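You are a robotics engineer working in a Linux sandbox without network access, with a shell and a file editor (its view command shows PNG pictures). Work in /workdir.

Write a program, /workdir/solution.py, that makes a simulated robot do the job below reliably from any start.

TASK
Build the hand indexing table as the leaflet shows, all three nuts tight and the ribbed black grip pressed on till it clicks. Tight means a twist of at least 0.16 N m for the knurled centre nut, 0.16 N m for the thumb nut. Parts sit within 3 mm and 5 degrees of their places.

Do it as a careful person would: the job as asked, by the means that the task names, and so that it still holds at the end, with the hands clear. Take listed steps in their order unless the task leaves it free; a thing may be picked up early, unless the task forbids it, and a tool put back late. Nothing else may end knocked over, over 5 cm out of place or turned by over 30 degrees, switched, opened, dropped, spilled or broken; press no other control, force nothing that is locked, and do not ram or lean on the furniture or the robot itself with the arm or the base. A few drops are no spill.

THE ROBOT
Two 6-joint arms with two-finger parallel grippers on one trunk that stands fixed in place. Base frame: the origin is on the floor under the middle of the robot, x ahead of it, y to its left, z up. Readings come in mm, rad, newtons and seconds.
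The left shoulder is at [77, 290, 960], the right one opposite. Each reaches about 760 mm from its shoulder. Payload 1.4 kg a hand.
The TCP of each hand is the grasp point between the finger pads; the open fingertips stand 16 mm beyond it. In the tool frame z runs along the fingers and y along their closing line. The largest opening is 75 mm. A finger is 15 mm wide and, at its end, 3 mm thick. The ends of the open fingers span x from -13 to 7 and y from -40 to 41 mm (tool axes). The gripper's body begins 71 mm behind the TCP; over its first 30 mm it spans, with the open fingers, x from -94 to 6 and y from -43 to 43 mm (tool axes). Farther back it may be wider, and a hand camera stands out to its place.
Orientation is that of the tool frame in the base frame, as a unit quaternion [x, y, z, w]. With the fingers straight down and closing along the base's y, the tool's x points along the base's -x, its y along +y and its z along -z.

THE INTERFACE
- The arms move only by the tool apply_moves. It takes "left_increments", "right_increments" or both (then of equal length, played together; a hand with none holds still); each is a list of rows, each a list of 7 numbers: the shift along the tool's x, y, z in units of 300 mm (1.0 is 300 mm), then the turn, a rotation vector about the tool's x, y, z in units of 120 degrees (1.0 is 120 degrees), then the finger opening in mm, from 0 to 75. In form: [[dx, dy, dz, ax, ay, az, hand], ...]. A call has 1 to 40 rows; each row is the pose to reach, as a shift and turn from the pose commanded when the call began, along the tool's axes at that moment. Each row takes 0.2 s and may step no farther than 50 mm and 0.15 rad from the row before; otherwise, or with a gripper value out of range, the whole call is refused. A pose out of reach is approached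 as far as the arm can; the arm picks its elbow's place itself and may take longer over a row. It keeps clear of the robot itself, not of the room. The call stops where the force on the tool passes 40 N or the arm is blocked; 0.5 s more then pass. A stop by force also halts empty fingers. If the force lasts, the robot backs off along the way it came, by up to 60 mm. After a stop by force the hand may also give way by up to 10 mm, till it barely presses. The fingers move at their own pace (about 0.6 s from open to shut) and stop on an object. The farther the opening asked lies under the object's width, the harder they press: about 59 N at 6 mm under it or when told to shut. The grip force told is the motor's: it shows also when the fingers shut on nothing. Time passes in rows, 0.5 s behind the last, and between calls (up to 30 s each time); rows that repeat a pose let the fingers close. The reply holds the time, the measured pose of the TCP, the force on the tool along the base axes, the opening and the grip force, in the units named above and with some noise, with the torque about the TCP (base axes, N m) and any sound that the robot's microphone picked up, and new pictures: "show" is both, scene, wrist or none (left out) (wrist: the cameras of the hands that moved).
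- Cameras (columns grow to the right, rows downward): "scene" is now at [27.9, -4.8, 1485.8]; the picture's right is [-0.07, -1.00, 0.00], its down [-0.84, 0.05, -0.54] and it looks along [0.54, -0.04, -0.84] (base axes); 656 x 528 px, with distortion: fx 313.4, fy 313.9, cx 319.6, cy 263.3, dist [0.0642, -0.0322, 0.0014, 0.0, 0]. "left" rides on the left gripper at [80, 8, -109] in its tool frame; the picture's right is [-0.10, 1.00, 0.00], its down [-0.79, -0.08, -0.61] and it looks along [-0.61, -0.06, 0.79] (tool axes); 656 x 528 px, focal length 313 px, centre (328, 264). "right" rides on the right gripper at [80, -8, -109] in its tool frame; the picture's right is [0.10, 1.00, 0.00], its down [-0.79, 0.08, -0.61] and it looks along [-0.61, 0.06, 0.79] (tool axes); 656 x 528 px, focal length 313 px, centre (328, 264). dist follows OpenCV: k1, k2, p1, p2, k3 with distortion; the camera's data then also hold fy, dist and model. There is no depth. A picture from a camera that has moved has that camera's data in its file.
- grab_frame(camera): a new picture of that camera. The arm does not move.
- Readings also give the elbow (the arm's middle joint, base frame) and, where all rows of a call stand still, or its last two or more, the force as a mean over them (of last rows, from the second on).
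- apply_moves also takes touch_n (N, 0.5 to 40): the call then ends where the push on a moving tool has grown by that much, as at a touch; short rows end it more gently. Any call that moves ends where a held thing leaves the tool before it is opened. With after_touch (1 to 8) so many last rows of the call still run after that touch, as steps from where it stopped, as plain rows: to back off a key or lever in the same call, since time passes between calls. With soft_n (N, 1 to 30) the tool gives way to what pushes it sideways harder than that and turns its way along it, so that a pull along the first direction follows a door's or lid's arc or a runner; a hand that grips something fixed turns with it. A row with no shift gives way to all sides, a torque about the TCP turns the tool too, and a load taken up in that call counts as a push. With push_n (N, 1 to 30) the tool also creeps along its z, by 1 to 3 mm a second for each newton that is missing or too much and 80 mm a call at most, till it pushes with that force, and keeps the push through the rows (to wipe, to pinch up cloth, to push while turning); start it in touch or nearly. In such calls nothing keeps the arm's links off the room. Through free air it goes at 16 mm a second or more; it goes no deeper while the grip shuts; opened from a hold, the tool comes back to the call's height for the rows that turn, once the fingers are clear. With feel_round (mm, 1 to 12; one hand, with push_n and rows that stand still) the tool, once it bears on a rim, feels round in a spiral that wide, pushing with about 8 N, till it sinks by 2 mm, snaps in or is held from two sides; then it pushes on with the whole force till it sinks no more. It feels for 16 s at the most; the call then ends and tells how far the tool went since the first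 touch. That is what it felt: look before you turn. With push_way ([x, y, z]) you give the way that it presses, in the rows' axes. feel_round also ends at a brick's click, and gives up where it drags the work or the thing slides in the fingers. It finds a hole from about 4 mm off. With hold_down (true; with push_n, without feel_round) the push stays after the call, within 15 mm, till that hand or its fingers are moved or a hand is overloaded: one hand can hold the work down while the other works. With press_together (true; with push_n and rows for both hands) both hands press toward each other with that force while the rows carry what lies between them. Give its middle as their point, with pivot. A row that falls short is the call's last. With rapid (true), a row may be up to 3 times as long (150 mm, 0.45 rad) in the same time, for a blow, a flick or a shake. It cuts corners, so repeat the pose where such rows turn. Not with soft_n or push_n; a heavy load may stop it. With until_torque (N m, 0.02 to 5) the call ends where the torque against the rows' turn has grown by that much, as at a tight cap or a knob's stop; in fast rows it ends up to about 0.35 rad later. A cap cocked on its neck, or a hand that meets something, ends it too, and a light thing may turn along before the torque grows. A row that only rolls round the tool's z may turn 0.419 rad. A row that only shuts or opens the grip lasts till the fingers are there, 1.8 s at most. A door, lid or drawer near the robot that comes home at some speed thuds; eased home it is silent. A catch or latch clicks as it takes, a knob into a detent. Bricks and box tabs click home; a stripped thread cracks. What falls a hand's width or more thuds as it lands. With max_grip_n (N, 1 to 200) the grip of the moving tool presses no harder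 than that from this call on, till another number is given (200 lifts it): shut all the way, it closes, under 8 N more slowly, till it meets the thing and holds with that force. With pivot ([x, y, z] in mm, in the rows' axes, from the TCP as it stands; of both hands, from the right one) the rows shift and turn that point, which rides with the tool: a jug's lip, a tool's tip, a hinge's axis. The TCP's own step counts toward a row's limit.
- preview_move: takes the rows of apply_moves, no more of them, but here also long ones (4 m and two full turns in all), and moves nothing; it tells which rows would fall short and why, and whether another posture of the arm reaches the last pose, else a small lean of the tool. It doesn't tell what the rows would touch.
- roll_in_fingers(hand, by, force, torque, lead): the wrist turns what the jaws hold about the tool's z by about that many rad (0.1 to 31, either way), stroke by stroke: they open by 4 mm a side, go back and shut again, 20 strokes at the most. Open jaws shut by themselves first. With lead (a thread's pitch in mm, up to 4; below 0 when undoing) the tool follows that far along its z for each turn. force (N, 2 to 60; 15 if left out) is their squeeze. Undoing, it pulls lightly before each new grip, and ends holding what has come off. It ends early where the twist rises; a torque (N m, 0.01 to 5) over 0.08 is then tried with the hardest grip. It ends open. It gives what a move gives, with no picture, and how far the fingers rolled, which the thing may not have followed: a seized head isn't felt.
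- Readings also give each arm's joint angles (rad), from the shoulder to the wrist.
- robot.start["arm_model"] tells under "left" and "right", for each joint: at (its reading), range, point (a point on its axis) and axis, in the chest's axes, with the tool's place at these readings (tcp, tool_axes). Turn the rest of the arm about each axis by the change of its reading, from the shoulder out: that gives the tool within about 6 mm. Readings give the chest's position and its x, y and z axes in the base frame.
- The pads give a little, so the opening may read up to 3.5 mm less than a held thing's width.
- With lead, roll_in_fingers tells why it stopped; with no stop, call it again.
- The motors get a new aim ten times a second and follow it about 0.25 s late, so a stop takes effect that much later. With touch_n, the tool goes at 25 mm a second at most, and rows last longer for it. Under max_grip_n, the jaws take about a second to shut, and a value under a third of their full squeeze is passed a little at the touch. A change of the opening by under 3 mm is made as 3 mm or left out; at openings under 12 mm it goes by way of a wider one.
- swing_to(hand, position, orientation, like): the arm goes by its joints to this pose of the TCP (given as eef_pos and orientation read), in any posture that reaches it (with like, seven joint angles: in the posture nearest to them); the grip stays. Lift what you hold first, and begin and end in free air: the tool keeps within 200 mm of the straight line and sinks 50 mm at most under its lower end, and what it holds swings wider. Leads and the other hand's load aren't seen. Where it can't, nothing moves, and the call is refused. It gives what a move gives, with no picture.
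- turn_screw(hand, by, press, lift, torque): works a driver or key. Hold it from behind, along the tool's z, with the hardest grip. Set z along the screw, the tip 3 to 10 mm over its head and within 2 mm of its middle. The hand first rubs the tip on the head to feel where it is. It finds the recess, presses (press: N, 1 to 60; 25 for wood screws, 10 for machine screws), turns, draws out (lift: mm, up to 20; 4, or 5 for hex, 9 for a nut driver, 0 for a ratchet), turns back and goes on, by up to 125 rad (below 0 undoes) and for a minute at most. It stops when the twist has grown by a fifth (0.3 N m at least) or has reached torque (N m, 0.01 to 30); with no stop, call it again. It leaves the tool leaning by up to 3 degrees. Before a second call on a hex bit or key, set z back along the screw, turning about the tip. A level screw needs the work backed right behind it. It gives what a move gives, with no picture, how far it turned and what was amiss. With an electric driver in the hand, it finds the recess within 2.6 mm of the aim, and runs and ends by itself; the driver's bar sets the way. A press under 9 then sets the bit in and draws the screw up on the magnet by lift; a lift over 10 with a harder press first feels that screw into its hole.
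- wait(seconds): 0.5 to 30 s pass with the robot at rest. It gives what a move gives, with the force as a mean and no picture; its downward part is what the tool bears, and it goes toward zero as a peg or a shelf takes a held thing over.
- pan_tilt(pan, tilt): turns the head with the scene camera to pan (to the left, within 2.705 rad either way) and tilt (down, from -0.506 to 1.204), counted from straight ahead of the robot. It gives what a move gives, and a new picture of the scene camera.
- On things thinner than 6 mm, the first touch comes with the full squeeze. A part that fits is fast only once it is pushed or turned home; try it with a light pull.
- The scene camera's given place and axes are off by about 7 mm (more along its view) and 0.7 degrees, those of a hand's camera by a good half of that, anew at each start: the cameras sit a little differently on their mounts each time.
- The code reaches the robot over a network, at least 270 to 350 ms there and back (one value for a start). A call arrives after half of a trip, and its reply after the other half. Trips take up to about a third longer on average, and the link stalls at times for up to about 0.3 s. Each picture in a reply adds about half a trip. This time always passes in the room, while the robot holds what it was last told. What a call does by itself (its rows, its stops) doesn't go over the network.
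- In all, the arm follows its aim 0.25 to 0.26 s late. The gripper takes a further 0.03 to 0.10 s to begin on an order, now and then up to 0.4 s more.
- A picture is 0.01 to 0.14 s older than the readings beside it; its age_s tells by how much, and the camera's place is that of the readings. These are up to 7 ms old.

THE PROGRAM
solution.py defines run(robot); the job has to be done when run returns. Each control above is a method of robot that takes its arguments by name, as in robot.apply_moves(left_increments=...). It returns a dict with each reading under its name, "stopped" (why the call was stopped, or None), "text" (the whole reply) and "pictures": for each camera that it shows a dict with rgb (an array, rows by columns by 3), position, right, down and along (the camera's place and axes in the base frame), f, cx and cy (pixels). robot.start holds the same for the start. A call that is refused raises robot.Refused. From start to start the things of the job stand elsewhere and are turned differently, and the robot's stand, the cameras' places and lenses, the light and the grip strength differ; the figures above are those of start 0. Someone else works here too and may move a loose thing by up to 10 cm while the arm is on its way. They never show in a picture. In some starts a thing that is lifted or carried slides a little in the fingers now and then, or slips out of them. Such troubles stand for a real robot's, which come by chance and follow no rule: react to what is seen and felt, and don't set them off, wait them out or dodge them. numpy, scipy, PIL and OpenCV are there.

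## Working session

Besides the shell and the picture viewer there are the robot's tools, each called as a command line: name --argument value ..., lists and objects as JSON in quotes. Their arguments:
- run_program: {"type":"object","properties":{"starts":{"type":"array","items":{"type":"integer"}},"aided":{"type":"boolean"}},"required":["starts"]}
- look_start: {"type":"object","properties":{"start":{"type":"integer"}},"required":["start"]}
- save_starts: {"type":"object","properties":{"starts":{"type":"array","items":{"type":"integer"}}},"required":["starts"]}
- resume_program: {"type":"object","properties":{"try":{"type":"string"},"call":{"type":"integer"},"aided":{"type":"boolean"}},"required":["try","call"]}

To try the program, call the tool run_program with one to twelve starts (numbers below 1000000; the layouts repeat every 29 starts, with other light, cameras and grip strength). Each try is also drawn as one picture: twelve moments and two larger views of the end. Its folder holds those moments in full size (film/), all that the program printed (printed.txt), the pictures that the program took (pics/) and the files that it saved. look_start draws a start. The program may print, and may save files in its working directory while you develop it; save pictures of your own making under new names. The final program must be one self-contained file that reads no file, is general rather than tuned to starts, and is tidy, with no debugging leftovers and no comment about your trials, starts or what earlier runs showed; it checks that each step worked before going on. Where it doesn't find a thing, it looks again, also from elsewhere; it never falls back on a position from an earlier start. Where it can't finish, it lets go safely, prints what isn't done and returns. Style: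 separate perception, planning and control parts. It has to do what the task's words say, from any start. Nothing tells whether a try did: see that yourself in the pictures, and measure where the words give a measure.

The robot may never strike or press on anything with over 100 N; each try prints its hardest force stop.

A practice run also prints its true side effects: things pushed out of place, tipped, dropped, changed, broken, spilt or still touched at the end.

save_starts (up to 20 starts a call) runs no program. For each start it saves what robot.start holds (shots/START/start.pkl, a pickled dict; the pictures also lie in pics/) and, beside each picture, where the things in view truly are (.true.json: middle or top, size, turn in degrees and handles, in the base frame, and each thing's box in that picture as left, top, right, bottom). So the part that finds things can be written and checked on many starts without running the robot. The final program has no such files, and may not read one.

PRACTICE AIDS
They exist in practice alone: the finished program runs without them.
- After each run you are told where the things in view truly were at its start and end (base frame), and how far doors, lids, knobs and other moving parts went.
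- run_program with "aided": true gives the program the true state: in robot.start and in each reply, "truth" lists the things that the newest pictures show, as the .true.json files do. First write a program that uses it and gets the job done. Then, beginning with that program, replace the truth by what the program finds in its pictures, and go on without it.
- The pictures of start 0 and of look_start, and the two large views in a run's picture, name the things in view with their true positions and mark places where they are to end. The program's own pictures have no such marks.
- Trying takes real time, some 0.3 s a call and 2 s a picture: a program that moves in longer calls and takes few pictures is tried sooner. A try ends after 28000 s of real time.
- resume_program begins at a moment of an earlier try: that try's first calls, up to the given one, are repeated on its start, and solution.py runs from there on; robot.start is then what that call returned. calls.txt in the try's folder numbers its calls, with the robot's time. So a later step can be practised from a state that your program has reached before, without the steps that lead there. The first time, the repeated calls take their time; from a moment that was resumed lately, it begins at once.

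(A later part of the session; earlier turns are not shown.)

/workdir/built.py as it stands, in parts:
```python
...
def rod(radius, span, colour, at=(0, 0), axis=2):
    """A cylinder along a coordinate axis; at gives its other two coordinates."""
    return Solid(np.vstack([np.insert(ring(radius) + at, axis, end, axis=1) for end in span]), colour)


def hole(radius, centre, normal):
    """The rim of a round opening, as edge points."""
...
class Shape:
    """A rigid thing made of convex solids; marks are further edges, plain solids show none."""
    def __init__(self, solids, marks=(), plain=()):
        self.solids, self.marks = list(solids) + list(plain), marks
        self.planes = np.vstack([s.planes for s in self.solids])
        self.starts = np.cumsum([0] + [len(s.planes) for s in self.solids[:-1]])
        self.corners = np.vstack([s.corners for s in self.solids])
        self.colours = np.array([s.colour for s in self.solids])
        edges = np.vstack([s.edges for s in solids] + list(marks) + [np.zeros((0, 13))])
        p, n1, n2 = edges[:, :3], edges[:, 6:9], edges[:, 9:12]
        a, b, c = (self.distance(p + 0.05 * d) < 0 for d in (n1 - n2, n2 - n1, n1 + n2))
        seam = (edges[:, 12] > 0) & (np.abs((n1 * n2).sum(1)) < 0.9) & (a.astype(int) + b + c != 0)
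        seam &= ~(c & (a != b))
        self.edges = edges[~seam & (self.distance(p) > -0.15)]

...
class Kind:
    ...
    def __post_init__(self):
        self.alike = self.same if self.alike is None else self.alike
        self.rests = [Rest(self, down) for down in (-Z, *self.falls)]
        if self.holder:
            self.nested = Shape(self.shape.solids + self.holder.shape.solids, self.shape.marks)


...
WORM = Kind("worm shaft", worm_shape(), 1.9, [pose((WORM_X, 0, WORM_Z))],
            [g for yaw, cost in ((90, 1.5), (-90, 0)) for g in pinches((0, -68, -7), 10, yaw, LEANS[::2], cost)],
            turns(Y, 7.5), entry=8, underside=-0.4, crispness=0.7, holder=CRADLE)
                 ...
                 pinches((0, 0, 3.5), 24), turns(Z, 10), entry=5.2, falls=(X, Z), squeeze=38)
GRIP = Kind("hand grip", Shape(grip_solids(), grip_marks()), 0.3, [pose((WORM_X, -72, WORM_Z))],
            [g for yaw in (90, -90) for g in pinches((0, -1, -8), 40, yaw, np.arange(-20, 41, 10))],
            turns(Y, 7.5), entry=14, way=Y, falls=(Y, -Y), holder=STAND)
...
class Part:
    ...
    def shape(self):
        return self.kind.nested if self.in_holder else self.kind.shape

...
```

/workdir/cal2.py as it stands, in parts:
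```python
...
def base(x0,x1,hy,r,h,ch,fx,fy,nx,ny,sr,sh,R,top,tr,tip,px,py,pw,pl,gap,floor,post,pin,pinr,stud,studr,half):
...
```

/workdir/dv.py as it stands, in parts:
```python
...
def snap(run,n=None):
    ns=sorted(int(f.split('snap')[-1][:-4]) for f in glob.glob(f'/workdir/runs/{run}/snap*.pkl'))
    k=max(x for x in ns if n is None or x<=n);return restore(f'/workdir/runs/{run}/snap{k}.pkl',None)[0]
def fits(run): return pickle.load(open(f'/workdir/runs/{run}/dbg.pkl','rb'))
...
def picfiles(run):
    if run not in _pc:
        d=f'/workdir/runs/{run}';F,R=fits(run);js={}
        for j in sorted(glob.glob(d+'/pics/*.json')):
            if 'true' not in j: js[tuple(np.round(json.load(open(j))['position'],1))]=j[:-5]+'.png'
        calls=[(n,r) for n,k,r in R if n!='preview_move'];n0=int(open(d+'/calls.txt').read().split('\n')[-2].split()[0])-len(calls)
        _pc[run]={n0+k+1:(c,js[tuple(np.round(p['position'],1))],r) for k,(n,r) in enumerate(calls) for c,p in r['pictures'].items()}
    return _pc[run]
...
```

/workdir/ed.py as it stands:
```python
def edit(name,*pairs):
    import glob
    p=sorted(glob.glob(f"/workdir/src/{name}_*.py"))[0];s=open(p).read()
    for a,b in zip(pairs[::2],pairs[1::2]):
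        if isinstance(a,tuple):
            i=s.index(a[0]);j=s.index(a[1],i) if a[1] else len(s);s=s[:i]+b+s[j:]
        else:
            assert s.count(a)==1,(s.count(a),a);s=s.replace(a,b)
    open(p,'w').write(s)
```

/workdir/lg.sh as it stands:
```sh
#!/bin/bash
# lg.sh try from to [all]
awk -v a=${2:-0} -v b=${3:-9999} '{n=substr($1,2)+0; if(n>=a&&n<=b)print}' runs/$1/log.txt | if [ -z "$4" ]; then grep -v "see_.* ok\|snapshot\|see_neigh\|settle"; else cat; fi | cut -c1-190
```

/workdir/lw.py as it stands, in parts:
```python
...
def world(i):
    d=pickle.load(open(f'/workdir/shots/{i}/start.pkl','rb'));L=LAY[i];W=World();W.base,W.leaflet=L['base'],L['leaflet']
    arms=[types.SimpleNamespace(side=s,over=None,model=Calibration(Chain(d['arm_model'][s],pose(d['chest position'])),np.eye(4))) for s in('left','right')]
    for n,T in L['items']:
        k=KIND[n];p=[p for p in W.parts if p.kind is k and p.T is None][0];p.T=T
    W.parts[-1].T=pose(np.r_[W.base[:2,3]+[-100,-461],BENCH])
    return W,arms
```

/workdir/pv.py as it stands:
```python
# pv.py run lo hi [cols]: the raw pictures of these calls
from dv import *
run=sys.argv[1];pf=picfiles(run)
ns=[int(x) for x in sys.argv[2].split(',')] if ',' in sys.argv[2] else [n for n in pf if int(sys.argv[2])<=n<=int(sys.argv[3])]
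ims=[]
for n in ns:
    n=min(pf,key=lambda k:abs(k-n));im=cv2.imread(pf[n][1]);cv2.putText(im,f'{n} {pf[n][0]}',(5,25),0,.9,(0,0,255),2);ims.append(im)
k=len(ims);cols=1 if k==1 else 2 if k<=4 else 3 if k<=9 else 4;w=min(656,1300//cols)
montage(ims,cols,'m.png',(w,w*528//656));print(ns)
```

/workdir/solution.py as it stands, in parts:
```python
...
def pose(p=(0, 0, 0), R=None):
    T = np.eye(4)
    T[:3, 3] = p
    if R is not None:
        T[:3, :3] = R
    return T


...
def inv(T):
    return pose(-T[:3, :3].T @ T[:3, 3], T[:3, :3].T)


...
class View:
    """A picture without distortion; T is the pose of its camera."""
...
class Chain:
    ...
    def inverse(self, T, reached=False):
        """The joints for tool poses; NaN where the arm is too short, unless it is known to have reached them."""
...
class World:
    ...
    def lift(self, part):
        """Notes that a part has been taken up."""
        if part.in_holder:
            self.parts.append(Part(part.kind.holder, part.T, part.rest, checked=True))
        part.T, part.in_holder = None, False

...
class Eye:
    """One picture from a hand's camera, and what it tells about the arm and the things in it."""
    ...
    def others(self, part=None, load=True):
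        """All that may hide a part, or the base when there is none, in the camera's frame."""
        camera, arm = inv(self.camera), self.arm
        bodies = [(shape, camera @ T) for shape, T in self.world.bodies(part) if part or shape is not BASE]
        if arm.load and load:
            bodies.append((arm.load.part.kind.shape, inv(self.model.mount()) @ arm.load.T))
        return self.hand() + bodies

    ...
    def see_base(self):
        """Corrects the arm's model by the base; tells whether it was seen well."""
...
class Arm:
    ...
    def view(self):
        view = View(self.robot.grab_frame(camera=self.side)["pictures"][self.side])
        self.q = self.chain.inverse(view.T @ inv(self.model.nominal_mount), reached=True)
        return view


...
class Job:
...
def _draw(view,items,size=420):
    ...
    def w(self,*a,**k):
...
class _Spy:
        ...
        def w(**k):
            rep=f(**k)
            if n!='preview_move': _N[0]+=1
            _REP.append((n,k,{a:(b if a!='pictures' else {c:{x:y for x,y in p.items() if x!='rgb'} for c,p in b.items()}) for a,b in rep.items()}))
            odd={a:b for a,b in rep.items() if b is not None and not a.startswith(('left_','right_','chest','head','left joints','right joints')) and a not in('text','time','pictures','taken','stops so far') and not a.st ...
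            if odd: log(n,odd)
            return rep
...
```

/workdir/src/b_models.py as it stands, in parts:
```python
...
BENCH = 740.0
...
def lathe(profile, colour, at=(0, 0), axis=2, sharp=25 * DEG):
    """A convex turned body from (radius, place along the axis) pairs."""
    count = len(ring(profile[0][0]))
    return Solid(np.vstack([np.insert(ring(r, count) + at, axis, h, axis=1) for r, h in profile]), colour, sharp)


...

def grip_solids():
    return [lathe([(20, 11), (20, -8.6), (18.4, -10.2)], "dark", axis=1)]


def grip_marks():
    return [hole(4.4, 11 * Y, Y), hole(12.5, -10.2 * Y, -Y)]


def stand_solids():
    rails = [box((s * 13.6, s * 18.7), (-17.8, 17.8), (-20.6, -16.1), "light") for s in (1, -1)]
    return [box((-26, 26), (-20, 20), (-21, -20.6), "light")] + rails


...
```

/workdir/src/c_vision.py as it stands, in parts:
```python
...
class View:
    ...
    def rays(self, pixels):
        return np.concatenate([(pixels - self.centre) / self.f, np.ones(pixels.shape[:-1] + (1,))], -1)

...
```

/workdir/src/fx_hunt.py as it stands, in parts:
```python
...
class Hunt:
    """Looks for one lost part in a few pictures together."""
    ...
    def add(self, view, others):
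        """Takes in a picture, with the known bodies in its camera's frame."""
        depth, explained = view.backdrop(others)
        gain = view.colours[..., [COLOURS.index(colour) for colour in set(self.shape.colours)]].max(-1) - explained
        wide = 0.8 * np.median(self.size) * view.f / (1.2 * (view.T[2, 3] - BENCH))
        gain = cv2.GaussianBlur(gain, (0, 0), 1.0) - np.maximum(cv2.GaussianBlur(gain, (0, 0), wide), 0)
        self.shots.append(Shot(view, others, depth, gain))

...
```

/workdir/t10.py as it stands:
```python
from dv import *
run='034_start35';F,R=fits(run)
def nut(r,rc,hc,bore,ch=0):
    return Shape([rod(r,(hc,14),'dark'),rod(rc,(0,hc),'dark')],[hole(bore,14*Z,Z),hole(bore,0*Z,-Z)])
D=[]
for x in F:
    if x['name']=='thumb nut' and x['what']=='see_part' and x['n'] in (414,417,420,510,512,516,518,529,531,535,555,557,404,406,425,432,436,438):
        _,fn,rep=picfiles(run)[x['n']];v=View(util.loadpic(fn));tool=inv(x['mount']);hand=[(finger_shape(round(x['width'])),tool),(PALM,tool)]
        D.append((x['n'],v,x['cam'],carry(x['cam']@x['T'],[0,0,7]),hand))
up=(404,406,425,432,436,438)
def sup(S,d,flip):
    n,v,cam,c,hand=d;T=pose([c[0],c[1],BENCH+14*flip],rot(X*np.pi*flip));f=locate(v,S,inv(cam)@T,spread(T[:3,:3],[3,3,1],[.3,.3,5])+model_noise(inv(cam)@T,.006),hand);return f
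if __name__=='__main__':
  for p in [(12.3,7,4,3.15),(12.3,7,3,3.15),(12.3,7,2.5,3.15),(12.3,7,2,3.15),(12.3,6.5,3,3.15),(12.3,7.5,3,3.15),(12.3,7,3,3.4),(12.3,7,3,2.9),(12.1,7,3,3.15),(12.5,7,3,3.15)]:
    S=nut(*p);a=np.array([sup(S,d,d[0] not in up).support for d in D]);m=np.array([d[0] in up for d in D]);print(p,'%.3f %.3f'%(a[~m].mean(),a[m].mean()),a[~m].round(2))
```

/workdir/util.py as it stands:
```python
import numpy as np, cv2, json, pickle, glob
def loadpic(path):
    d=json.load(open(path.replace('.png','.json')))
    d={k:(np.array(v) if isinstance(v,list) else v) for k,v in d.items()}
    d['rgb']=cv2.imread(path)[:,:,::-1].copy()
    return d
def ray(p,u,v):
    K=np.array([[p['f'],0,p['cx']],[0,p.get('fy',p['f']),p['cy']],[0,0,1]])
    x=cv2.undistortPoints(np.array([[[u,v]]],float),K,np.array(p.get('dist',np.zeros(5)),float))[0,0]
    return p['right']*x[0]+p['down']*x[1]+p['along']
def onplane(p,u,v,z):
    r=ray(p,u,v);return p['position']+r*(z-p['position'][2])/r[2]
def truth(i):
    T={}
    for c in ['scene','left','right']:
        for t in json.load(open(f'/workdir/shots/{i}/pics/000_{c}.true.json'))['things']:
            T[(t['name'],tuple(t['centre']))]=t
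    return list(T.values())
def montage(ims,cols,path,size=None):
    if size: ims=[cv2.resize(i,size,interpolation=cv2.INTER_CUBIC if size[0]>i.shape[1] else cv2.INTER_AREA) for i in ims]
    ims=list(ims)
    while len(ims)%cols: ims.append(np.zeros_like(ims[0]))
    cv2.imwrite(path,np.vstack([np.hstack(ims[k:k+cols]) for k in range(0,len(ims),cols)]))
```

```bash
cd /workdir; export OMP_NUM_THREADS=1 OPENBLAS_NUM_THREADS=1; python3 - <<'E'
from ed import edit
edit('f','''    def open_seats(self, part):''','''    def on_bench(self, points):
        """Which of some points lie over the part of the bench that is worked on."""
        offsets = (points - self.base[:3, 3])[..., :2]
        return ((offsets > [-APRON, -480]) & (offsets < [200, 400])).all(-1)

    def open_seats(self, part):''',
'''    @property
    def middle(self):''','''    @property
    def alike(self):
        """The turns after which it looks the same."""
        return self.kind.holder.same if self.in_holder else self.kind.same

    @property
    def middle(self):''',
'''WORK_AREA = np.array([170, -560]), np.array([850, 620])
''','''WORK_AREA = np.array([170, -560]), np.array([850, 620])
APRON = 265  # mm of bench before the spindle
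''')
edit('g','APRON = 265  # mm of bench before the spindle\n','')
E
python3 - <<'E'
import sys;sys.path.insert(0,'/workdir')
from dv import *
for run in ('035_start111','035_start100','035_start110'):
    pf=picfiles(run);print(run,[(n,v[0][0]) for n,v in pf.items() if n>(195 if '111' in run else 435 if '100' in run else 100)][:60])
E
./lg.sh 035_start100 425 520; ./lg.sh 035_start110 100 150; ./lg.sh 035_start111 195 280
```

```text
035_start111 [(197, 'l'), (204, 'r'), (206, 's'), (208, 'r'), (210, 'r'), (212, 's'), (214, 'r'), (216, 'r'), (218, 's'), (220, 'r'), (222, 'r'), (225, 'l'), (227, 'l'), (229, 'l'), (231, 'l'), (233, 'l'), (235, 'l'), (238, 'r'), (240, 'r'), (242, 'r'), (244, 'r'), (247, 'l'), (249, 'l'), (251, 'l'), (254, 'r'), (256, 'r'), (258, 'r'), (260, 'r'), (262, 's'), (267, 'r'), (269, 's'), (271, 'r'), (273, 'r'), (275, 's'), (277, 'r'), (279, 'r'), (281, 's'), (283, 'r'), (285, 'r'), (288, 'l'), (290, 'l'), (292, 'l'), (294, 'l'), (296, 'l'), (298, 'l'), (301, 'r'), (303, 'r'), (305, 'r'), (308, 'l'), (310, 'l'), (312, 'l'), (315, 'r'), (317, 'r'), (319, 'r'), (321, 'r'), (323, 's'), (325, 'r'), (327, 'r'), (329, 's'), (331, 'r')]
035_start100 [(442, 'r'), (444, 's'), (445, 's'), (446, 's'), (448, 'l'), (450, 'l'), (452, 'l'), (454, 'l'), (456, 'l'), (458, 'l')]
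035_start110 [(101, 'l'), (107, 'l'), (113, 'l'), (115, 'l'), (117, 'l'), (119, 'l'), (123, 'l'), (125, 'l'), (127, 'l'), (130, 'l'), (134, 'l')]
[426]    twists [0.36]
[430]    seat thumb nut -0.015620502080716414
[431]   travel left 1 off 2.1
[432]   travel right 1 off 0.5
[433] == hand grip right final lean 0 t 1145.2
[438]    gripped 38.6 41.0 room 6.0
[439] apply_moves {'stopped': 'stopped in row 6 (right hand): the held thing left the tool; the commanded pose is now the measured one'}
[439] TROUBLE the right arm stopped: stopped in row 6 (right hand): the held thing left the tool; the commanded pose is now the measured one
[441]   travel right 1 off 1.8
[442] see_part right hand grip NO sup [0.2  0.13] n 308 d [ 1.82  0.61  0.17 -0.15  0.    7.15] cam moved [0. 0. 0.] 0.4s
[443]   travel right 1 off 1.1
[447]   travel left 1 off 6.1
[448] see_part left hand grip NO sup [0.03] n 262 d [ 2.11 -9.54  0.03  0.01 -0.    5.2 ] cam moved [0. 0. 0.] 0.2s
[449]   travel left 2 off 5.1
[450] see_part left hand grip NO sup [0.16] n 151 d [-10.64  -0.76  -0.25  -0.02  -0.    -0.49] cam moved [0. 0. 0.] 0.2s
[451]   travel left 1 off 3.2
[452] see_part left hand grip NO sup [0.01 0.2  0.15 0.17] n 210 d [  0.44  -0.2    0.45  -0.44   0.   -10.25] cam moved [0. 0. 0.] 0.8s
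[453]   travel left 1 off 5.9
[454] see_part left hand grip NO sup [0.01] n 192 d [-0.32 -0.37 -0.02 -0.    0.   -2.39] cam moved [0. 0. 0.] 0.2s
[455]   travel left 1 off 1.3
[456] see_part left hand grip NO sup [0.02] n 192 d [ 2.31  0.28 -0.05 -0.02 -0.   -3.67] cam moved [0. 0. 0.] 0.2s
[457]   travel left 1 off 3.1
[458]    rests [([0, 0, -1], 0.2, 0.5, 136)]
[458] TROUBLE there is no way to take it
[458] TROUBLE there is no way to take it
[458] TROUBLE there is no way to take it
[458] TROUBLE there is no way to take it
[458] TROUBLE there is no way to take it
[458] TROUBLE there is no way to take it
[458] TROUBLE there is no way to take it
[458] TROUBLE there is no way to take it
[458] TROUBLE there is no way to take it
[459]   travel left 1 off 5.0
[105]    gripped 22.2 50.3 room 6.0
[108] apply_moves {'stopped': 'stopped in row 8 (left hand): the held thing left the tool; the commanded pose is now the measured one'}
[108] TROUBLE the left arm stopped: stopped in row 8 (left hand): the held thing left the tool; the commanded pose is now the measured one
[112]   travel left 1 off 3.5
[113]    rests [([1, 0, 0], 0.29, 0.35, 269)]
[114]   travel left 1 off 2.7
[115]    rests [([1, 0, 0], 0.42, 0.55, 209), ([0, 1, 0], 0.2, 0.28, 219)]
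[116]   travel left 1 off 1.7
[117]    rests [([1, 0, 0], 0.3, 0.51, 246)]
[117] == half shell left final lean 30 t 278.9
[121]    gripped 22.2 50.0 room 6.0
[124]   travel left 3 off 1.8
[130]    feed 0 depth -0.3 aside [-1.4  0.1  0. ] f 0.50 off 0.5
[134]    seat half shell 0.4269522017474061
[134] TROUBLE there is no way to take it
[134] TROUBLE there is no way to take it
[134] TROUBLE there is no way to take it
[134] TROUBLE there is no way to take it
[134] TROUBLE there is no way to take it
[134] TROUBLE there is no way to take it
[134] TROUBLE there is no way to take it
[134] TROUBLE there is no way to take it
[134] TROUBLE there is no way to take it
[135]   travel left 1 off 1.6
[195] == worm shaft left final lean 52 t 478.6
[199]    gripped 9.3 49.7 room 6.0
[200] apply_moves {'stopped': 'stopped in row 6 (left hand): the held thing left the tool; the commanded pose is now the measured one'}
[200] TROUBLE the left arm stopped: stopped in row 6 (left hand): the held thing left the tool; the commanded pose is now the measured one
[202]   travel left 1 off 8.4
[203]   travel right 1 off 5.1
[204] see_part right worm shaft NO sup [0.23 0.23] n 285 d [ 2.52  5.44 -1.93  0.05  0.    0.89] cam moved [0. 0. 0.] 0.6s
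[205]   travel right 1 off 2.5
[207]   travel right 1 off 5.0
[208] see_part right worm shaft NO sup [0.17] n 223 d [ 0.25 -1.12  0.54 -0.12 -0.    1.1 ] cam moved [0. 0. 0.] 0.2s
[209]   travel right 1 off 4.2
[210] see_part right worm shaft NO sup [0.14 0.13] n 333 d [ 9.48  3.01  0.52  0.1  -0.06 -0.81] cam moved [0. 0. 0.] 0.8s
[211]   travel right 1 off 1.9
[213]   travel right 1 off 9.4
[214] see_part right worm shaft NO sup [0.16 0.17] n 259 d [ 0.02 -2.49 -3.22 -0.08  0.06 -0.64] cam moved [0. 0. 0.] 0.5s
[215]   travel right 1 off 3.2
[216] see_part right worm shaft NO sup [0.17 0.15] n 326 d [-8.92 -3.89 -0.4  -0.1   0.03 -0.12] cam moved [0. 0. 0.] 0.9s
[217]   travel right 1 off 2.7
[219]   travel right 1 off 1.9
[220] see_part right worm shaft NO sup [0.15 0.16] n 324 d [ 1.68 -6.37  0.45 -0.13  0.02  0.09] cam moved [0. 0. 0.] 0.9s
[221]   travel right 1 off 4.9
[222] see_part right worm shaft NO sup [0.14] n 225 d [-1.59 -2.56 -0.67 -0.14  0.02  1.51] cam moved [0. 0. 0.] 0.2s
[223]   travel right 1 off 2.2
[224]   travel left 1 off 12.5
[225] see_part left worm shaft NO sup [0.01] n 311 d [ 6.9  -6.12  0.06 -0.01 -0.   -1.78] cam moved [0. 0. 0.] 0.2s
[226]   travel left 2 off 4.5
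[227] see_part left worm shaft NO sup [0.09] n 128 d [-0.55  3.97  1.05 -0.02  0.    5.36] cam moved [0. 0. 0.] 0.2s
[228]   travel left 1 off 3.0
[229] see_part left worm shaft NO sup [0.03 0.08] n 293 d [-1.92 -4.39 -0.33  0.02 -0.01 -1.24] cam moved [0. 0. 0.] 2.2s
[230]   travel left 1 off 5.8
[231] see_part left worm shaft NO sup [0.01] n 318 d [ 0.27  3.27 -0.22  0.01  0.    0.48] cam moved [0. 0. 0.] 0.2s
[232]   travel left 1 off 5.1
[233] see_part left worm shaft NO sup [0.01] n 320 d [ 1.22  2.74 -0.08 -0.01 -0.   -0.38] cam moved [0. 0. 0.] 0.2s
[234]   travel left 1 off 4.1
[235] see_part left worm shaft NO sup [0.01 0.23 0.12] n 194 d [ 0.1   3.78 -0.31  0.02 -0.01  0.77] cam moved [0. 0. 0.] 0.7s
[236]   travel left 1 off 3.7
[237]   travel right 1 off 4.7
[238] see_part right worm shaft NO sup [0.1] n 323 d [-0.59  6.52  0.64  0.05 -0.01  0.24] cam moved [0. 0. 0.] 0.2s
[239]   travel right 1 off 6.6
[241]   travel right 1 off 4.7
[242] see_part right worm shaft NO sup [0.16] n 272 d [ 3.9   3.43  0.44 -0.06  0.    1.54] cam moved [0. 0. 0.] 0.2s
[243]   travel right 1 off 3.6
[244] see_part right worm shaft NO sup [0.07] n 299 d [-7.76 -6.21 -0.15 -0.04 -0.01 -0.06] cam moved [0. 0. 0.] 1.8s
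[245]   travel right 1 off 2.7
[246]   travel left 1 off 2.5
[247] see_part left worm shaft NO sup [0.02 0.09 0.17] n 288 d [-1.16  1.7   0.17 -0.05 -0.01 -3.59] cam moved [0. 0. 0.] 3.4s
[248]   travel left 1 off 5.4
[249] see_part left worm shaft NO sup [0.03 0.14] n 205 d [-3.52  1.19 -0.1   0.01  0.01  0.25] cam moved [0. 0. 0.] 2.9s
[250]   travel left 1 off 4.2
[251] see_part left worm shaft NO sup [0.03 0.11] n 240 d [-1.48 -2.31 -0.4   0.01  0.   -5.81] cam moved [0. 0. 0.] 3.4s
[252]   travel left 1 off 3.4
[253]   travel right 1 off 4.0
[254] see_part right worm shaft NO sup [0.07 0.19] n 228 d [-2.85  2.89  0.15  0.11 -0.    0.98] cam moved [0. 0. 0.] 0.6s
[255]   travel right 1 off 4.2
[256] see_part right worm shaft NO sup [0.06 0.17] n 164 d [ 0.94 -2.46  0.09  0.02  0.   -0.93] cam moved [0. 0. 0.] 0.5s
[257]   travel right 1 off 2.7
[258] see_part right worm shaft NO sup [0.08] n 322 d [ 5.37 -5.92  0.48 -0.13  0.   -1.17] cam moved [0. 0. 0.] 1.4s
[258] TROUBLE it isn't to be found
[259]   travel right 1 off 5.6
[260] see_part right worm shaft NO sup [0.21 0.23] n 297 d [12.04 -0.7   0.92 -0.02 -0.    1.5 ] cam moved [0. 0. 0.] 0.8s
[261]   travel right 1 off 1.1
[263] apply_moves {'stopped': 'stopped in row 21 (right hand): the arm was blocked; the commanded pose is now the measured one'}
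[263] TROUBLE the right arm stopped: stopped in row 21 (right hand): the arm was blocked; the commanded pose is now the measured one
[266]   travel right 1 off 9.9
[267] see_part right worm shaft NO sup [0.23 0.17] n 307 d [-3.11  5.14  3.95  0.34 -0.02 -0.7 ] cam moved [0. 0. 0.] 0.8s
[268]   travel right 1 off 2.5
[270]   travel right 1 off 9.1
[271] see_part right worm shaft NO sup [0.15] n 235 d [ 0.76 -0.18  0.76 -0.2   0.01  1.02] cam moved [0. 0. 0.] 0.2s
[272]   travel right 1 off 2.3
[273] see_part right worm shaft NO sup [0.14 0.17] n 311 d [ 2.18 -1.66 -2.15  0.06 -0.06 -0.07] cam moved [0. 0. 0.] 0.8s
[274]   travel right 1 off 2.2
[276]   travel right 1 off 7.6
[277] see_part right worm shaft NO sup [0.15] n 226 d [-1.7   5.9   1.02  0.16 -0.03  1.31] cam moved [0. 0. 0.] 0.2s
[278]   travel right 1 off 3.2
[279] see_part right worm shaft NO sup [0.17 0.18] n 334 d [-4.25 -0.58  3.68  0.19 -0.09  2.75] cam moved [0. 0. 0.] 1.0s
[280]   travel right 1 off 1.5
```

```bash
cd /workdir; export OMP_NUM_THREADS=1 OPENBLAS_NUM_THREADS=1; cat > hu.py <<'E'
from dv import *
import solution as S
S.log=lambda *a: print(*a) if 'hunt' in str(a[0]) else None
def eye2(J,run,n):
    side,f,_=picfiles(run)[n];arm=J.hands.arms[side=='right']
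    F,R=fits(run);w=[x for x in F if x['n']==n]
    arm.width=w[0]['width'] if w else 75
    v=View(util.loadpic(f));arm.q=arm.chain.inverse(v.T@inv(arm.model.nominal_mount),reached=True);e=Eye(arm,v,J.world);e.see_base();return e
def hunt(run,ns,name,sn=None,lift=True,which=0,spot=None,likely=(),show=True):
    J=snap(run,sn or ns[0]);parts=[p for p in J.world.parts if p.kind.name==name and (not p.fitted)] or [p for p in J.world.parts if p.kind.name==name]
    part=parts[which];last=part.T if part.T is not None else part.last
    if lift and part.T is not None: J.world.lift(part)
    H=Hunt(part,J.world)
    for n in ns:
        e=eye2(J,run,n);e.camera;H.add(e.view,e.others(part,False))
    t=time.process_time()
    spots=H.spots(last[:3,3],140) if spot is None else [np.array(spot,float)]
    print('spots',np.array(spots).round(0),'last',last[:3,3].round(0),'%.1fs'%(time.process_time()-t));t=time.process_time()
    ims=[]
    for s in spots[:2]:
        T=H.pose(s,likely);print('%.1fs'%(time.process_time()-t))
        if T is not None:
            print(T[:3,3].round(1),'x',T[:3,0].round(2),'y',T[:3,1].round(2),'z',T[:3,2].round(2))
            ims+=[S._draw(sh.view,[(H.shape,inv(sh.view.T)@T,sh.others)],330) for sh in H.shots];break
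    return J,H,ims
if __name__=='__main__':
    ims=[]
    for a in sys.argv[1:]:
        run,ns,name,*w=a.split(':');J,H,im=hunt(run,[int(x) for x in ns.split(',')],name,which=int(w[0]) if w else 0);ims+=im
    if ims: montage(ims,min(4,len(ims)),'m.png')
E
python3 hu.py "035_start111:204,208,210:worm shaft"; python3 pv.py 035_start111 204,208,210,214 >/dev/null; cp m.png m2.png; python3 hu.py "035_start111:204,214,260:worm shaft"
```

```text
spots [[ 816. -203.  791.]] last [544. -49. 760.] 2.5s
   hunt [] 0 []
0.0s
spots [[ 789. -150.  803.]
 [ 656.  -99.  847.]
 [ 529.  -64.  789.]] last [544. -49. 760.] 2.5s
   hunt [] 0 []
0.0s
   hunt [0.72] 50 [(0, [0.08, 0.12, 0.08]), (0, [0.03, 0.06, 0.02]), (0, [0.05, 0.07, 0.06])]
13.1s
```

View /workdir/m2.png

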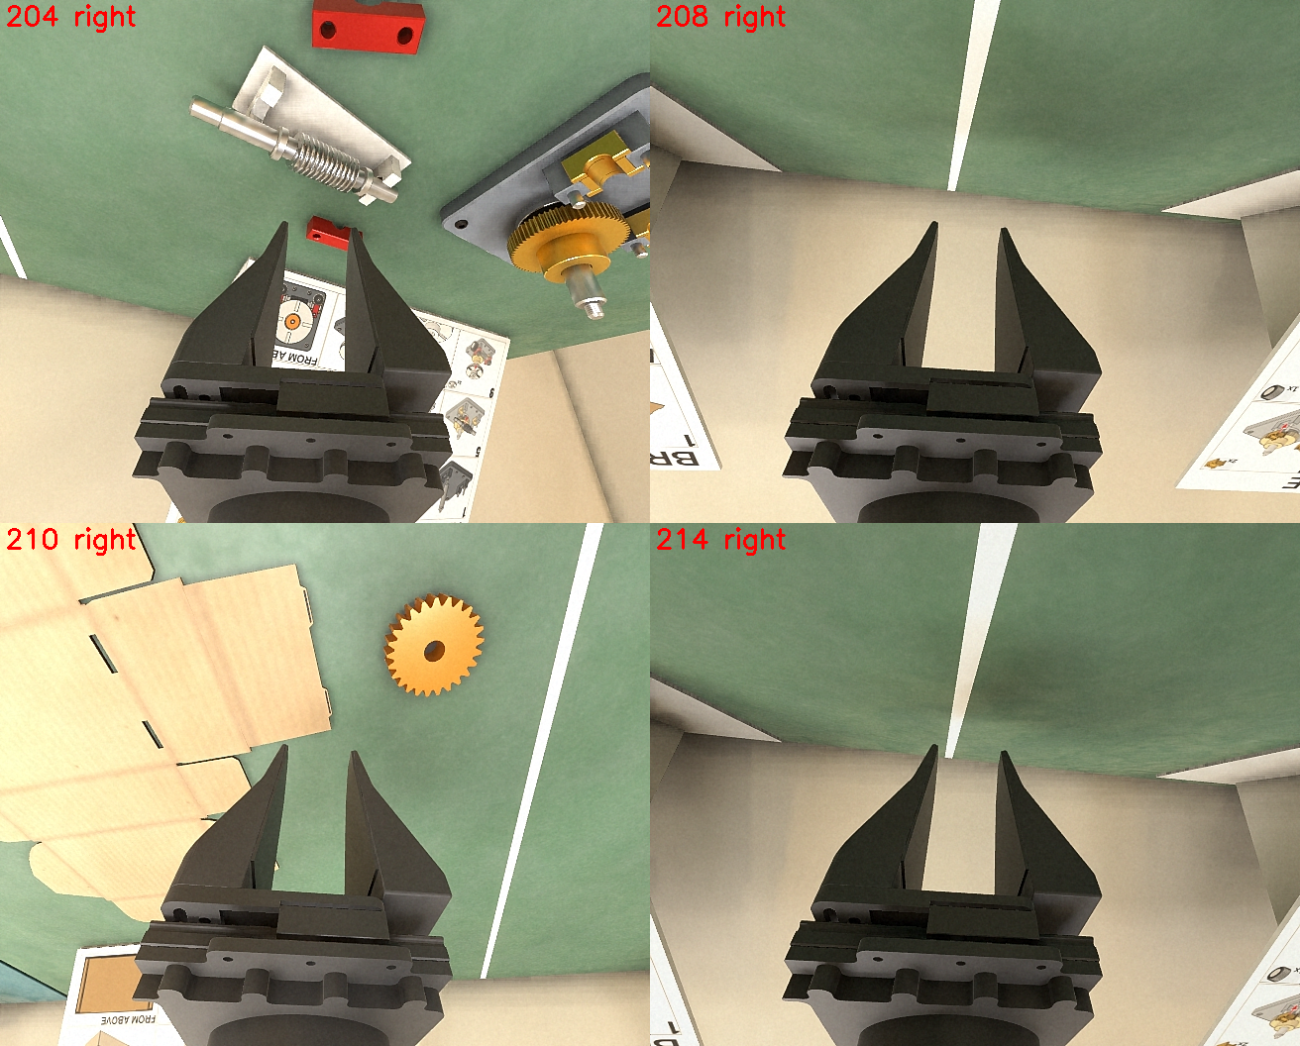

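```bash
cd /workdir; export OMP_NUM_THREADS=1 OPENBLAS_NUM_THREADS=1; python3 pv.py 035_start111 225,227,229,238,240,242,260,267,301,303,305,231
```

```text
[225, 227, 229, 238, 240, 242, 260, 267, 301, 303, 305, 231]
```

View /workdir/m.png

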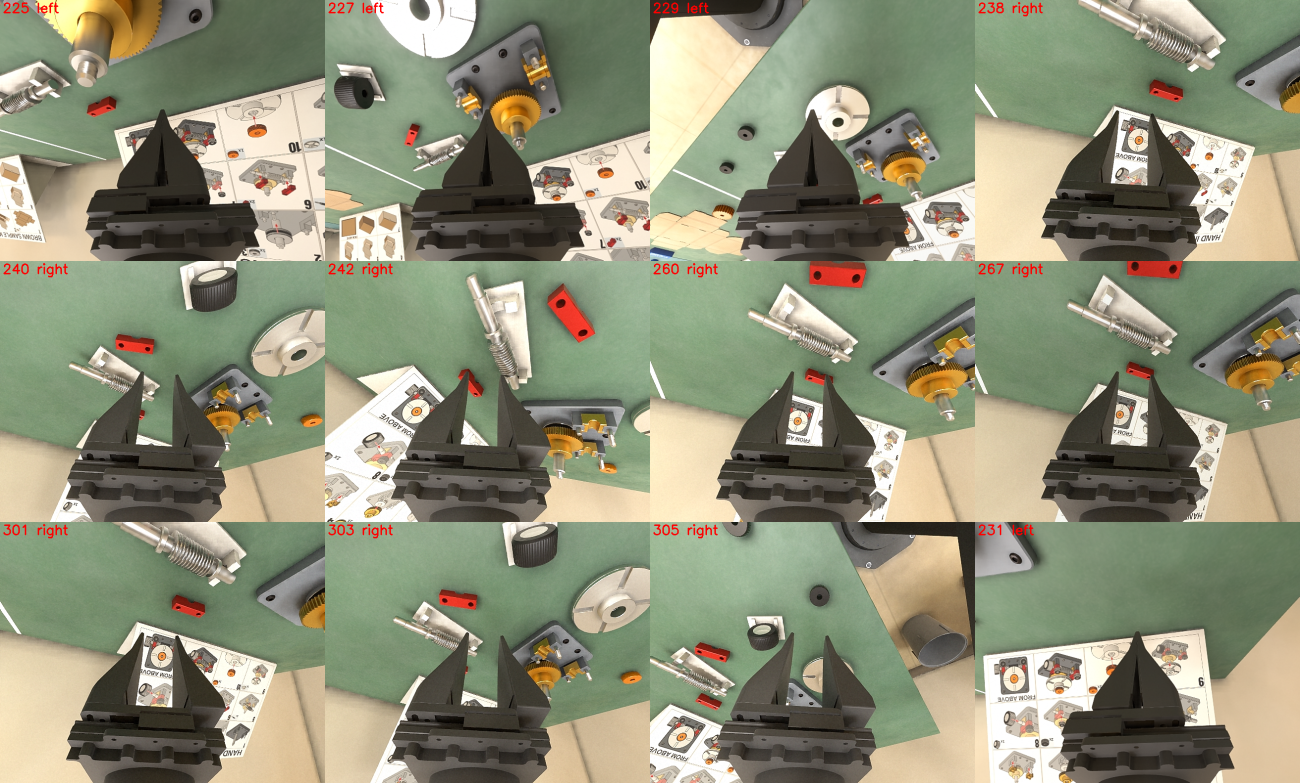

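```bash
cd /workdir; export OMP_NUM_THREADS=1 OPENBLAS_NUM_THREADS=1; python3 - <<'E'
from ed import edit
edit('fx','''            if score > 0.2 and all(np.linalg.norm((point - other)[:2]) > self.size.max() for other in found):''',
'''            new = all(np.linalg.norm((point - other)[:2]) > self.size.max() for other in found)
            if score > 0.2 and new and self.world.on_bench(point):''')
E
python3 hu.py "035_start111:204,242,238:worm shaft" "035_start111:260,242,240:worm shaft"
```

```text
spots [[691. -95. 834.]
 [534. -26. 777.]] last [544. -49. 760.] 2.8s
   hunt [0.84] 50 [(0, [0.07, 0.04, 0.04]), (0, [0.1, 0.05, 0.11]), (0, [0.07, 0.1, 0.05])]
12.1s
   hunt [0.32] 50 [(234, [0.53, 0.46, 0.51]), (125, [0.37, 0.38, 0.31]), (114, [0.35, 0.29, 0.33])]
26.3s
[546.8 -48.2 763.7] x [ 0.25 -0.08 -0.96] y [-0.    1.   -0.08] z [0.97 0.03 0.25]
spots [[682. -99. 838.]
 [553. -63. 758.]] last [544. -49. 760.] 2.5s
   hunt [0.7] 50 [(0, [0.08, 0.07, 0.06]), (0, [0.16, 0.11, 0.14]), (0, [0.09, 0.09, 0.1])]
11.7s
   hunt [0.36] 50 [(273, [0.53, 0.45, 0.48]), (175, [0.38, 0.37, 0.38]), (143, [0.32, 0.3, 0.37])]
26.2s
[546.7 -48.3 764. ] x [ 0.26 -0.08 -0.96] y [-0.    1.   -0.09] z [0.97 0.03 0.25]
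```

View /workdir/m.png

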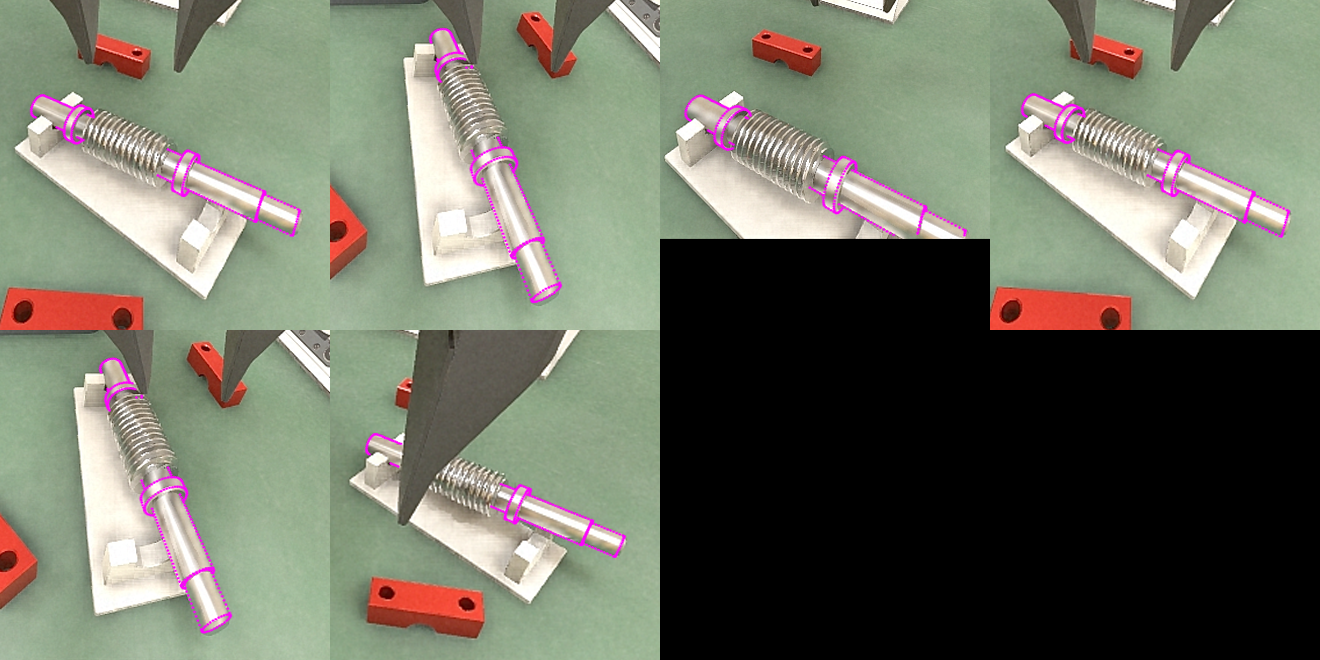

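```bash
cd /workdir; export OMP_NUM_THREADS=1 OPENBLAS_NUM_THREADS=1; python3 - <<'E'
from ed import edit
edit('fx','''        wide = 0.8''','''        rays = view.rays(np.moveaxis(np.indices(depth.shape)[::-1], 0, -1)) @ view.T[:3, :3].T
        gain *= self.world.on_bench(view.T[:3, 3] + rays * (BENCH + 15 - view.T[2, 3]) / np.minimum(rays[..., 2:], -0.01))
        wide = 0.8''')
E
python3 pv.py 035_start100 442,448,450,452,454,456,458,432,435; cat t16.py | head -30; ./lg.sh 034_start35 0 9999 | grep -n "TROUBLE\|==\|rests" | head -30
```

```text
[442, 448, 450, 452, 454, 456, 458, 432, 435]
from t10 import *
def nut2(r,rc,hc,bore,ch):
    return Shape([lathe([(r,hc+ch),(r,14-ch),(r-ch,14),(r-ch,hc)],'dark',sharp=40*DEG) if ch else rod(r,(hc,14),'dark'),rod(rc,(0,hc),'dark')],[hole(bore,14*Z,Z),hole(bore,0*Z,-Z)])
for p in [(12.3,7,4,3.15,0),(12.3,7,3.4,3.15,0),(12.3,7,3,3.15,0)]:
    S=nut2(*p);print(p)
    for d in D:
        a,b=sup(S,d,0),sup(S,d,1)
        print(d[0],'UP  ' if d[0] in up else 'FLIP','up %.2f %d flip %.2f %d'%(a.support,a.count,b.support,b.count),' sup ratio %.2f'%(b.support/a.support),' edges ratio %.2f'%((b.support-.15)*b.count/((a.support-.15)*a.count)),'dist %.0f'%np.linalg.norm(d[2][:3,3]-d[3]))
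3:[305] == worm shaft right final lean 12 t 775.3
6:[316] TROUBLE laid down on purpose
11:[328] == worm shaft right final lean 21 t 833.9
20:[352] == saddle clamp left final lean 0 t 898.0
26:[375] == saddle clamp left final lean 15 t 955.6
35:[404] == thumb nut left final lean 5 t 1016.8
38:[411] TROUBLE the left arm stopped: stopped in row 5 (left hand): the held thing left the tool; the commanded pose is now the measured one
40:[414]    rests [([0, 0, -1], 0.48, 0.65, 136), ([0, 0, 1], 0.44, 0.57, 200)]
43:[417]    rests [([0, 0, -1], 0.59, 0.65, 136), ([0, 0, 1], 0.51, 0.56, 200)]
46:[420]    rests [([0, 0, -1], 0.64, 0.67, 138), ([1, 0, 0], 0.25, 0.29, 146), ([0, 0, 1], 0.58, 0.62, 202)]
49:[423] == thumb nut right final lean 20 t 1078.5
53:[429] TROUBLE it isn't seen in the fingers
56:[432]    rests [([0, 0, -1], 0.47, 0.67, 136), ([0, 0, 1], 0.26, 0.39, 202)]
58:[434]    rests [([0, 0, -1], 0.41, 0.57, 134), ([0, 0, 1], 0.24, 0.33, 198)]
60:[436]    rests [([0, 0, -1], 0.46, 0.66, 138), ([0, 0, 1], 0.3, 0.44, 204)]
61:[436] == thumb nut right final lean 25 t 1107.0
62:[438]    rests [([0, 0, -1], 0.42, 0.61, 138), ([0, 0, 1], 0.25, 0.37, 194)]
88:[510]    rests [([0, 0, -1], 0.37, 0.42, 155), ([0, 0, 1], 0.46, 0.51, 187)]
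89:[510] == thumb nut right STAGE lean 46 t 1357.6
90:[512]    rests [([0, 0, -1], 0.39, 0.45, 158), ([0, 0, 1], 0.37, 0.41, 189)]
91:[512] TROUBLE it doesn't lie as it did a moment ago
93:[516]    rests [([0, 0, -1], 0.54, 0.6, 138), ([0, 0, 1], 0.46, 0.51, 202)]
94:[516] == thumb nut right DRAG lean 5 t 1375.2
95:[518]    rests [([0, 0, -1], 0.55, 0.62, 132), ([0, 0, 1], 0.46, 0.52, 196)]
97:[526]    rests [([0, 0, -1], 0.6, 0.66, 138), ([0, 0, 1], 0.53, 0.56, 202)]
101:[529]    rests [([0, 0, -1], 0.57, 0.62, 138), ([1, 0, 0], 0.22, 0.26, 188), ([0, 0, 1], 0.54, 0.57, 202)]
103:[531]    rests [([0, 0, -1], 0.56, 0.62, 149), ([1, 0, 0], 0.23, 0.31, 138), ([0, 0, 1], 0.47, 0.51, 190)]
105:[533]    rests [([0, 0, -1], 0.6, 0.64, 136), ([0, 0, 1], 0.56, 0.6, 202)]
107:[535]    rests [([0, 0, -1], 0.58, 0.64, 152), ([1, 0, 0], 0.21, 0.28, 138), ([0, 0, 1], 0.48, 0.51, 190)]
109:[537]    rests [([0, 0, -1], 0.6, 0.64, 138), ([0, 0, 1], 0.55, 0.58, 204)]
```

View /workdir/m.png

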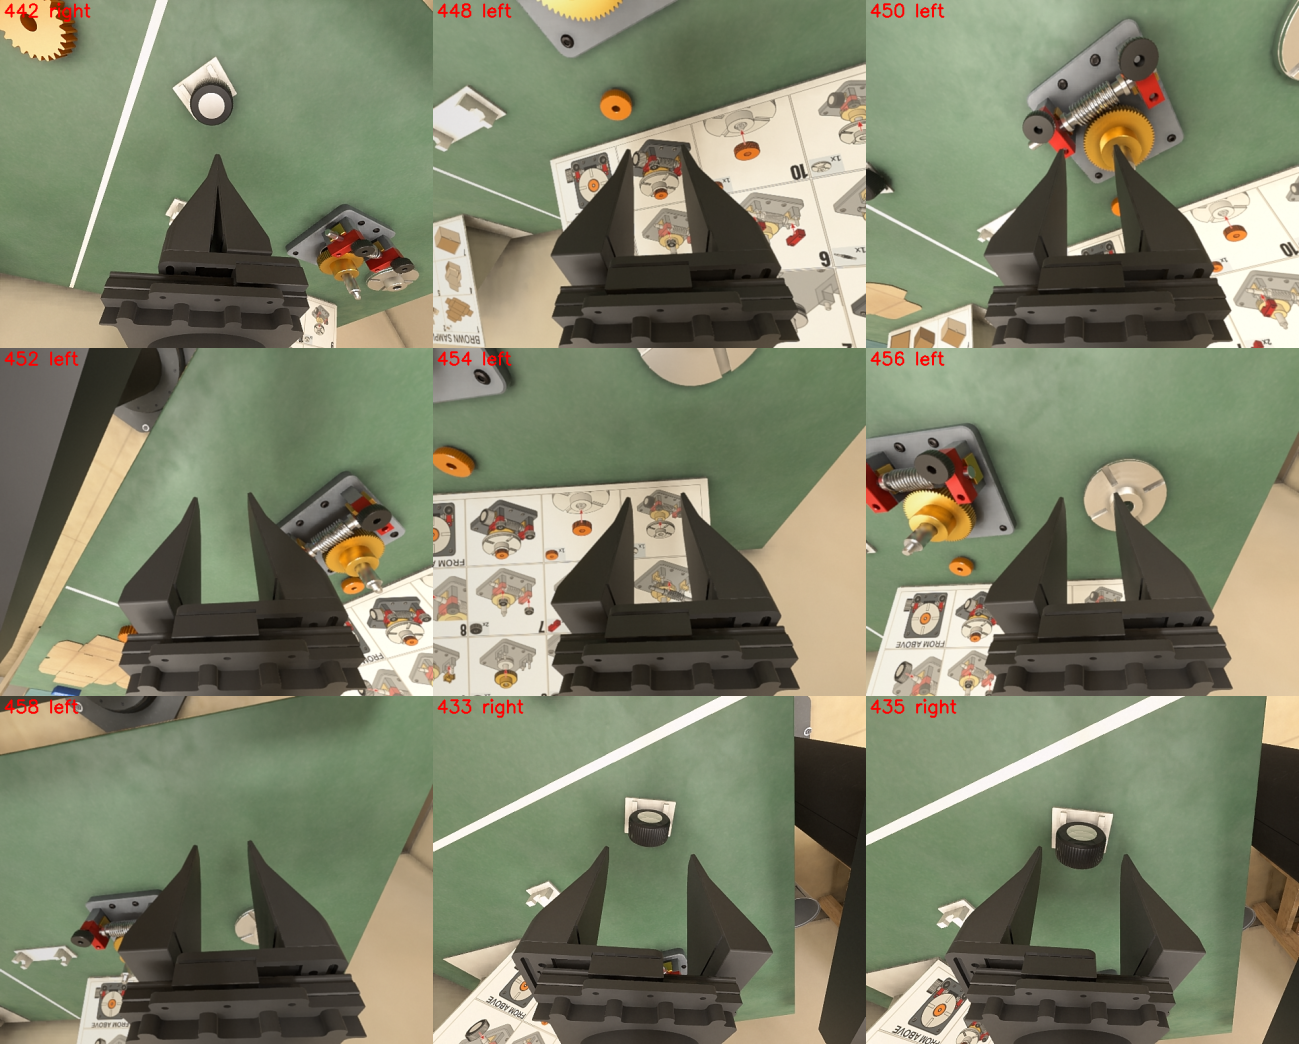

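```bash
cd /workdir; export OMP_NUM_THREADS=1 OPENBLAS_NUM_THREADS=1; python3 - <<'E'
from ed import edit
edit('b',('def grip_solids():','def stand_solids'),'''def grip_shape():
    return Shape([lathe([(20, 11), (20, -8.6), (18.4, -10.2)], "dark", axis=1)],
                 [hole(4.4, 11 * Y, Y), hole(12.5, -10.2 * Y, -Y)], [rod(12.3, (-10.25, -9), "steel", axis=1)])


''')
edit('d','Shape(grip_solids(), grip_marks())','grip_shape()',
"self.nested = Shape(self.shape.solids + self.holder.shape.solids, self.shape.marks)","self.nested = Shape(self.shape.edged + self.holder.shape.edged, self.shape.marks, self.shape.plain)")
edit('a','self.solids, self.marks = list(solids) + list(plain), marks','self.edged, self.marks, self.plain, self.solids = solids, marks, plain, [*solids, *plain]')
E
python3 - <<'E'
import sys;sys.path.insert(0,'/workdir')
from hu import *
print(len(WORM.nested.edges),len(GRIP.nested.edges),len(GRIP.shape.edges))
import subprocess
ims=[]
J,H,im=hunt('035_start100',[442,442],'hand grip');ims+=im[:1]
J,H,im=hunt('035_start110',[113,115,117],'half shell',sn=108,which=0);ims+=im
J,H,im=hunt('034_start35',[414,417,420],'thumb nut',sn=411);ims+=im
montage(ims,4,'m.png')
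E
```

```text
2668 2040 1428
spots [[ 326. -184.  754.]
 [ 339. -327.  775.]] last [ 316. -193.  764.] 1.9s
   hunt [0.96] 50 [(396, [0.69, 0.69]), (211, [0.73, 0.73]), (167, [0.38, 0.38])]
10.0s
[ 323.7 -184.4  758.3] x [0.04 1.   0.02] y [-0.    0.02 -1.  ] z [-1.    0.04  0.  ]
spots [[464. -36. 755.]] last [ 453. -173.  740.] 2.4s
   hunt [0.94] 25 [(272, [0.51, 0.56, 0.52]), (161, [0.36, 0.42, 0.35]), (0, [0.29, 0.36, 0.27])]
9.4s
[467.8 -29.6 751. ] x [-0.01  0.01  1.  ] y [-0.98  0.2  -0.02] z [-0.2  -0.98  0.01]
spots [[405. -12. 748.]
 [488.  59. 781.]
 [495.  84. 776.]] last [440.  -4. 740.] 2.2s
   hunt [0.84] 49 [(273, [0.59, 0.58, 0.62]), (200, [0.63, 0.62, 0.64]), (128, [0.47, 0.41, 0.49])]
10.3s
[403.9 -12.3 754.5] x [-0.73 -0.69 -0.01] y [-0.69  0.73 -0.01] z [ 0.01  0.   -1.  ]
```

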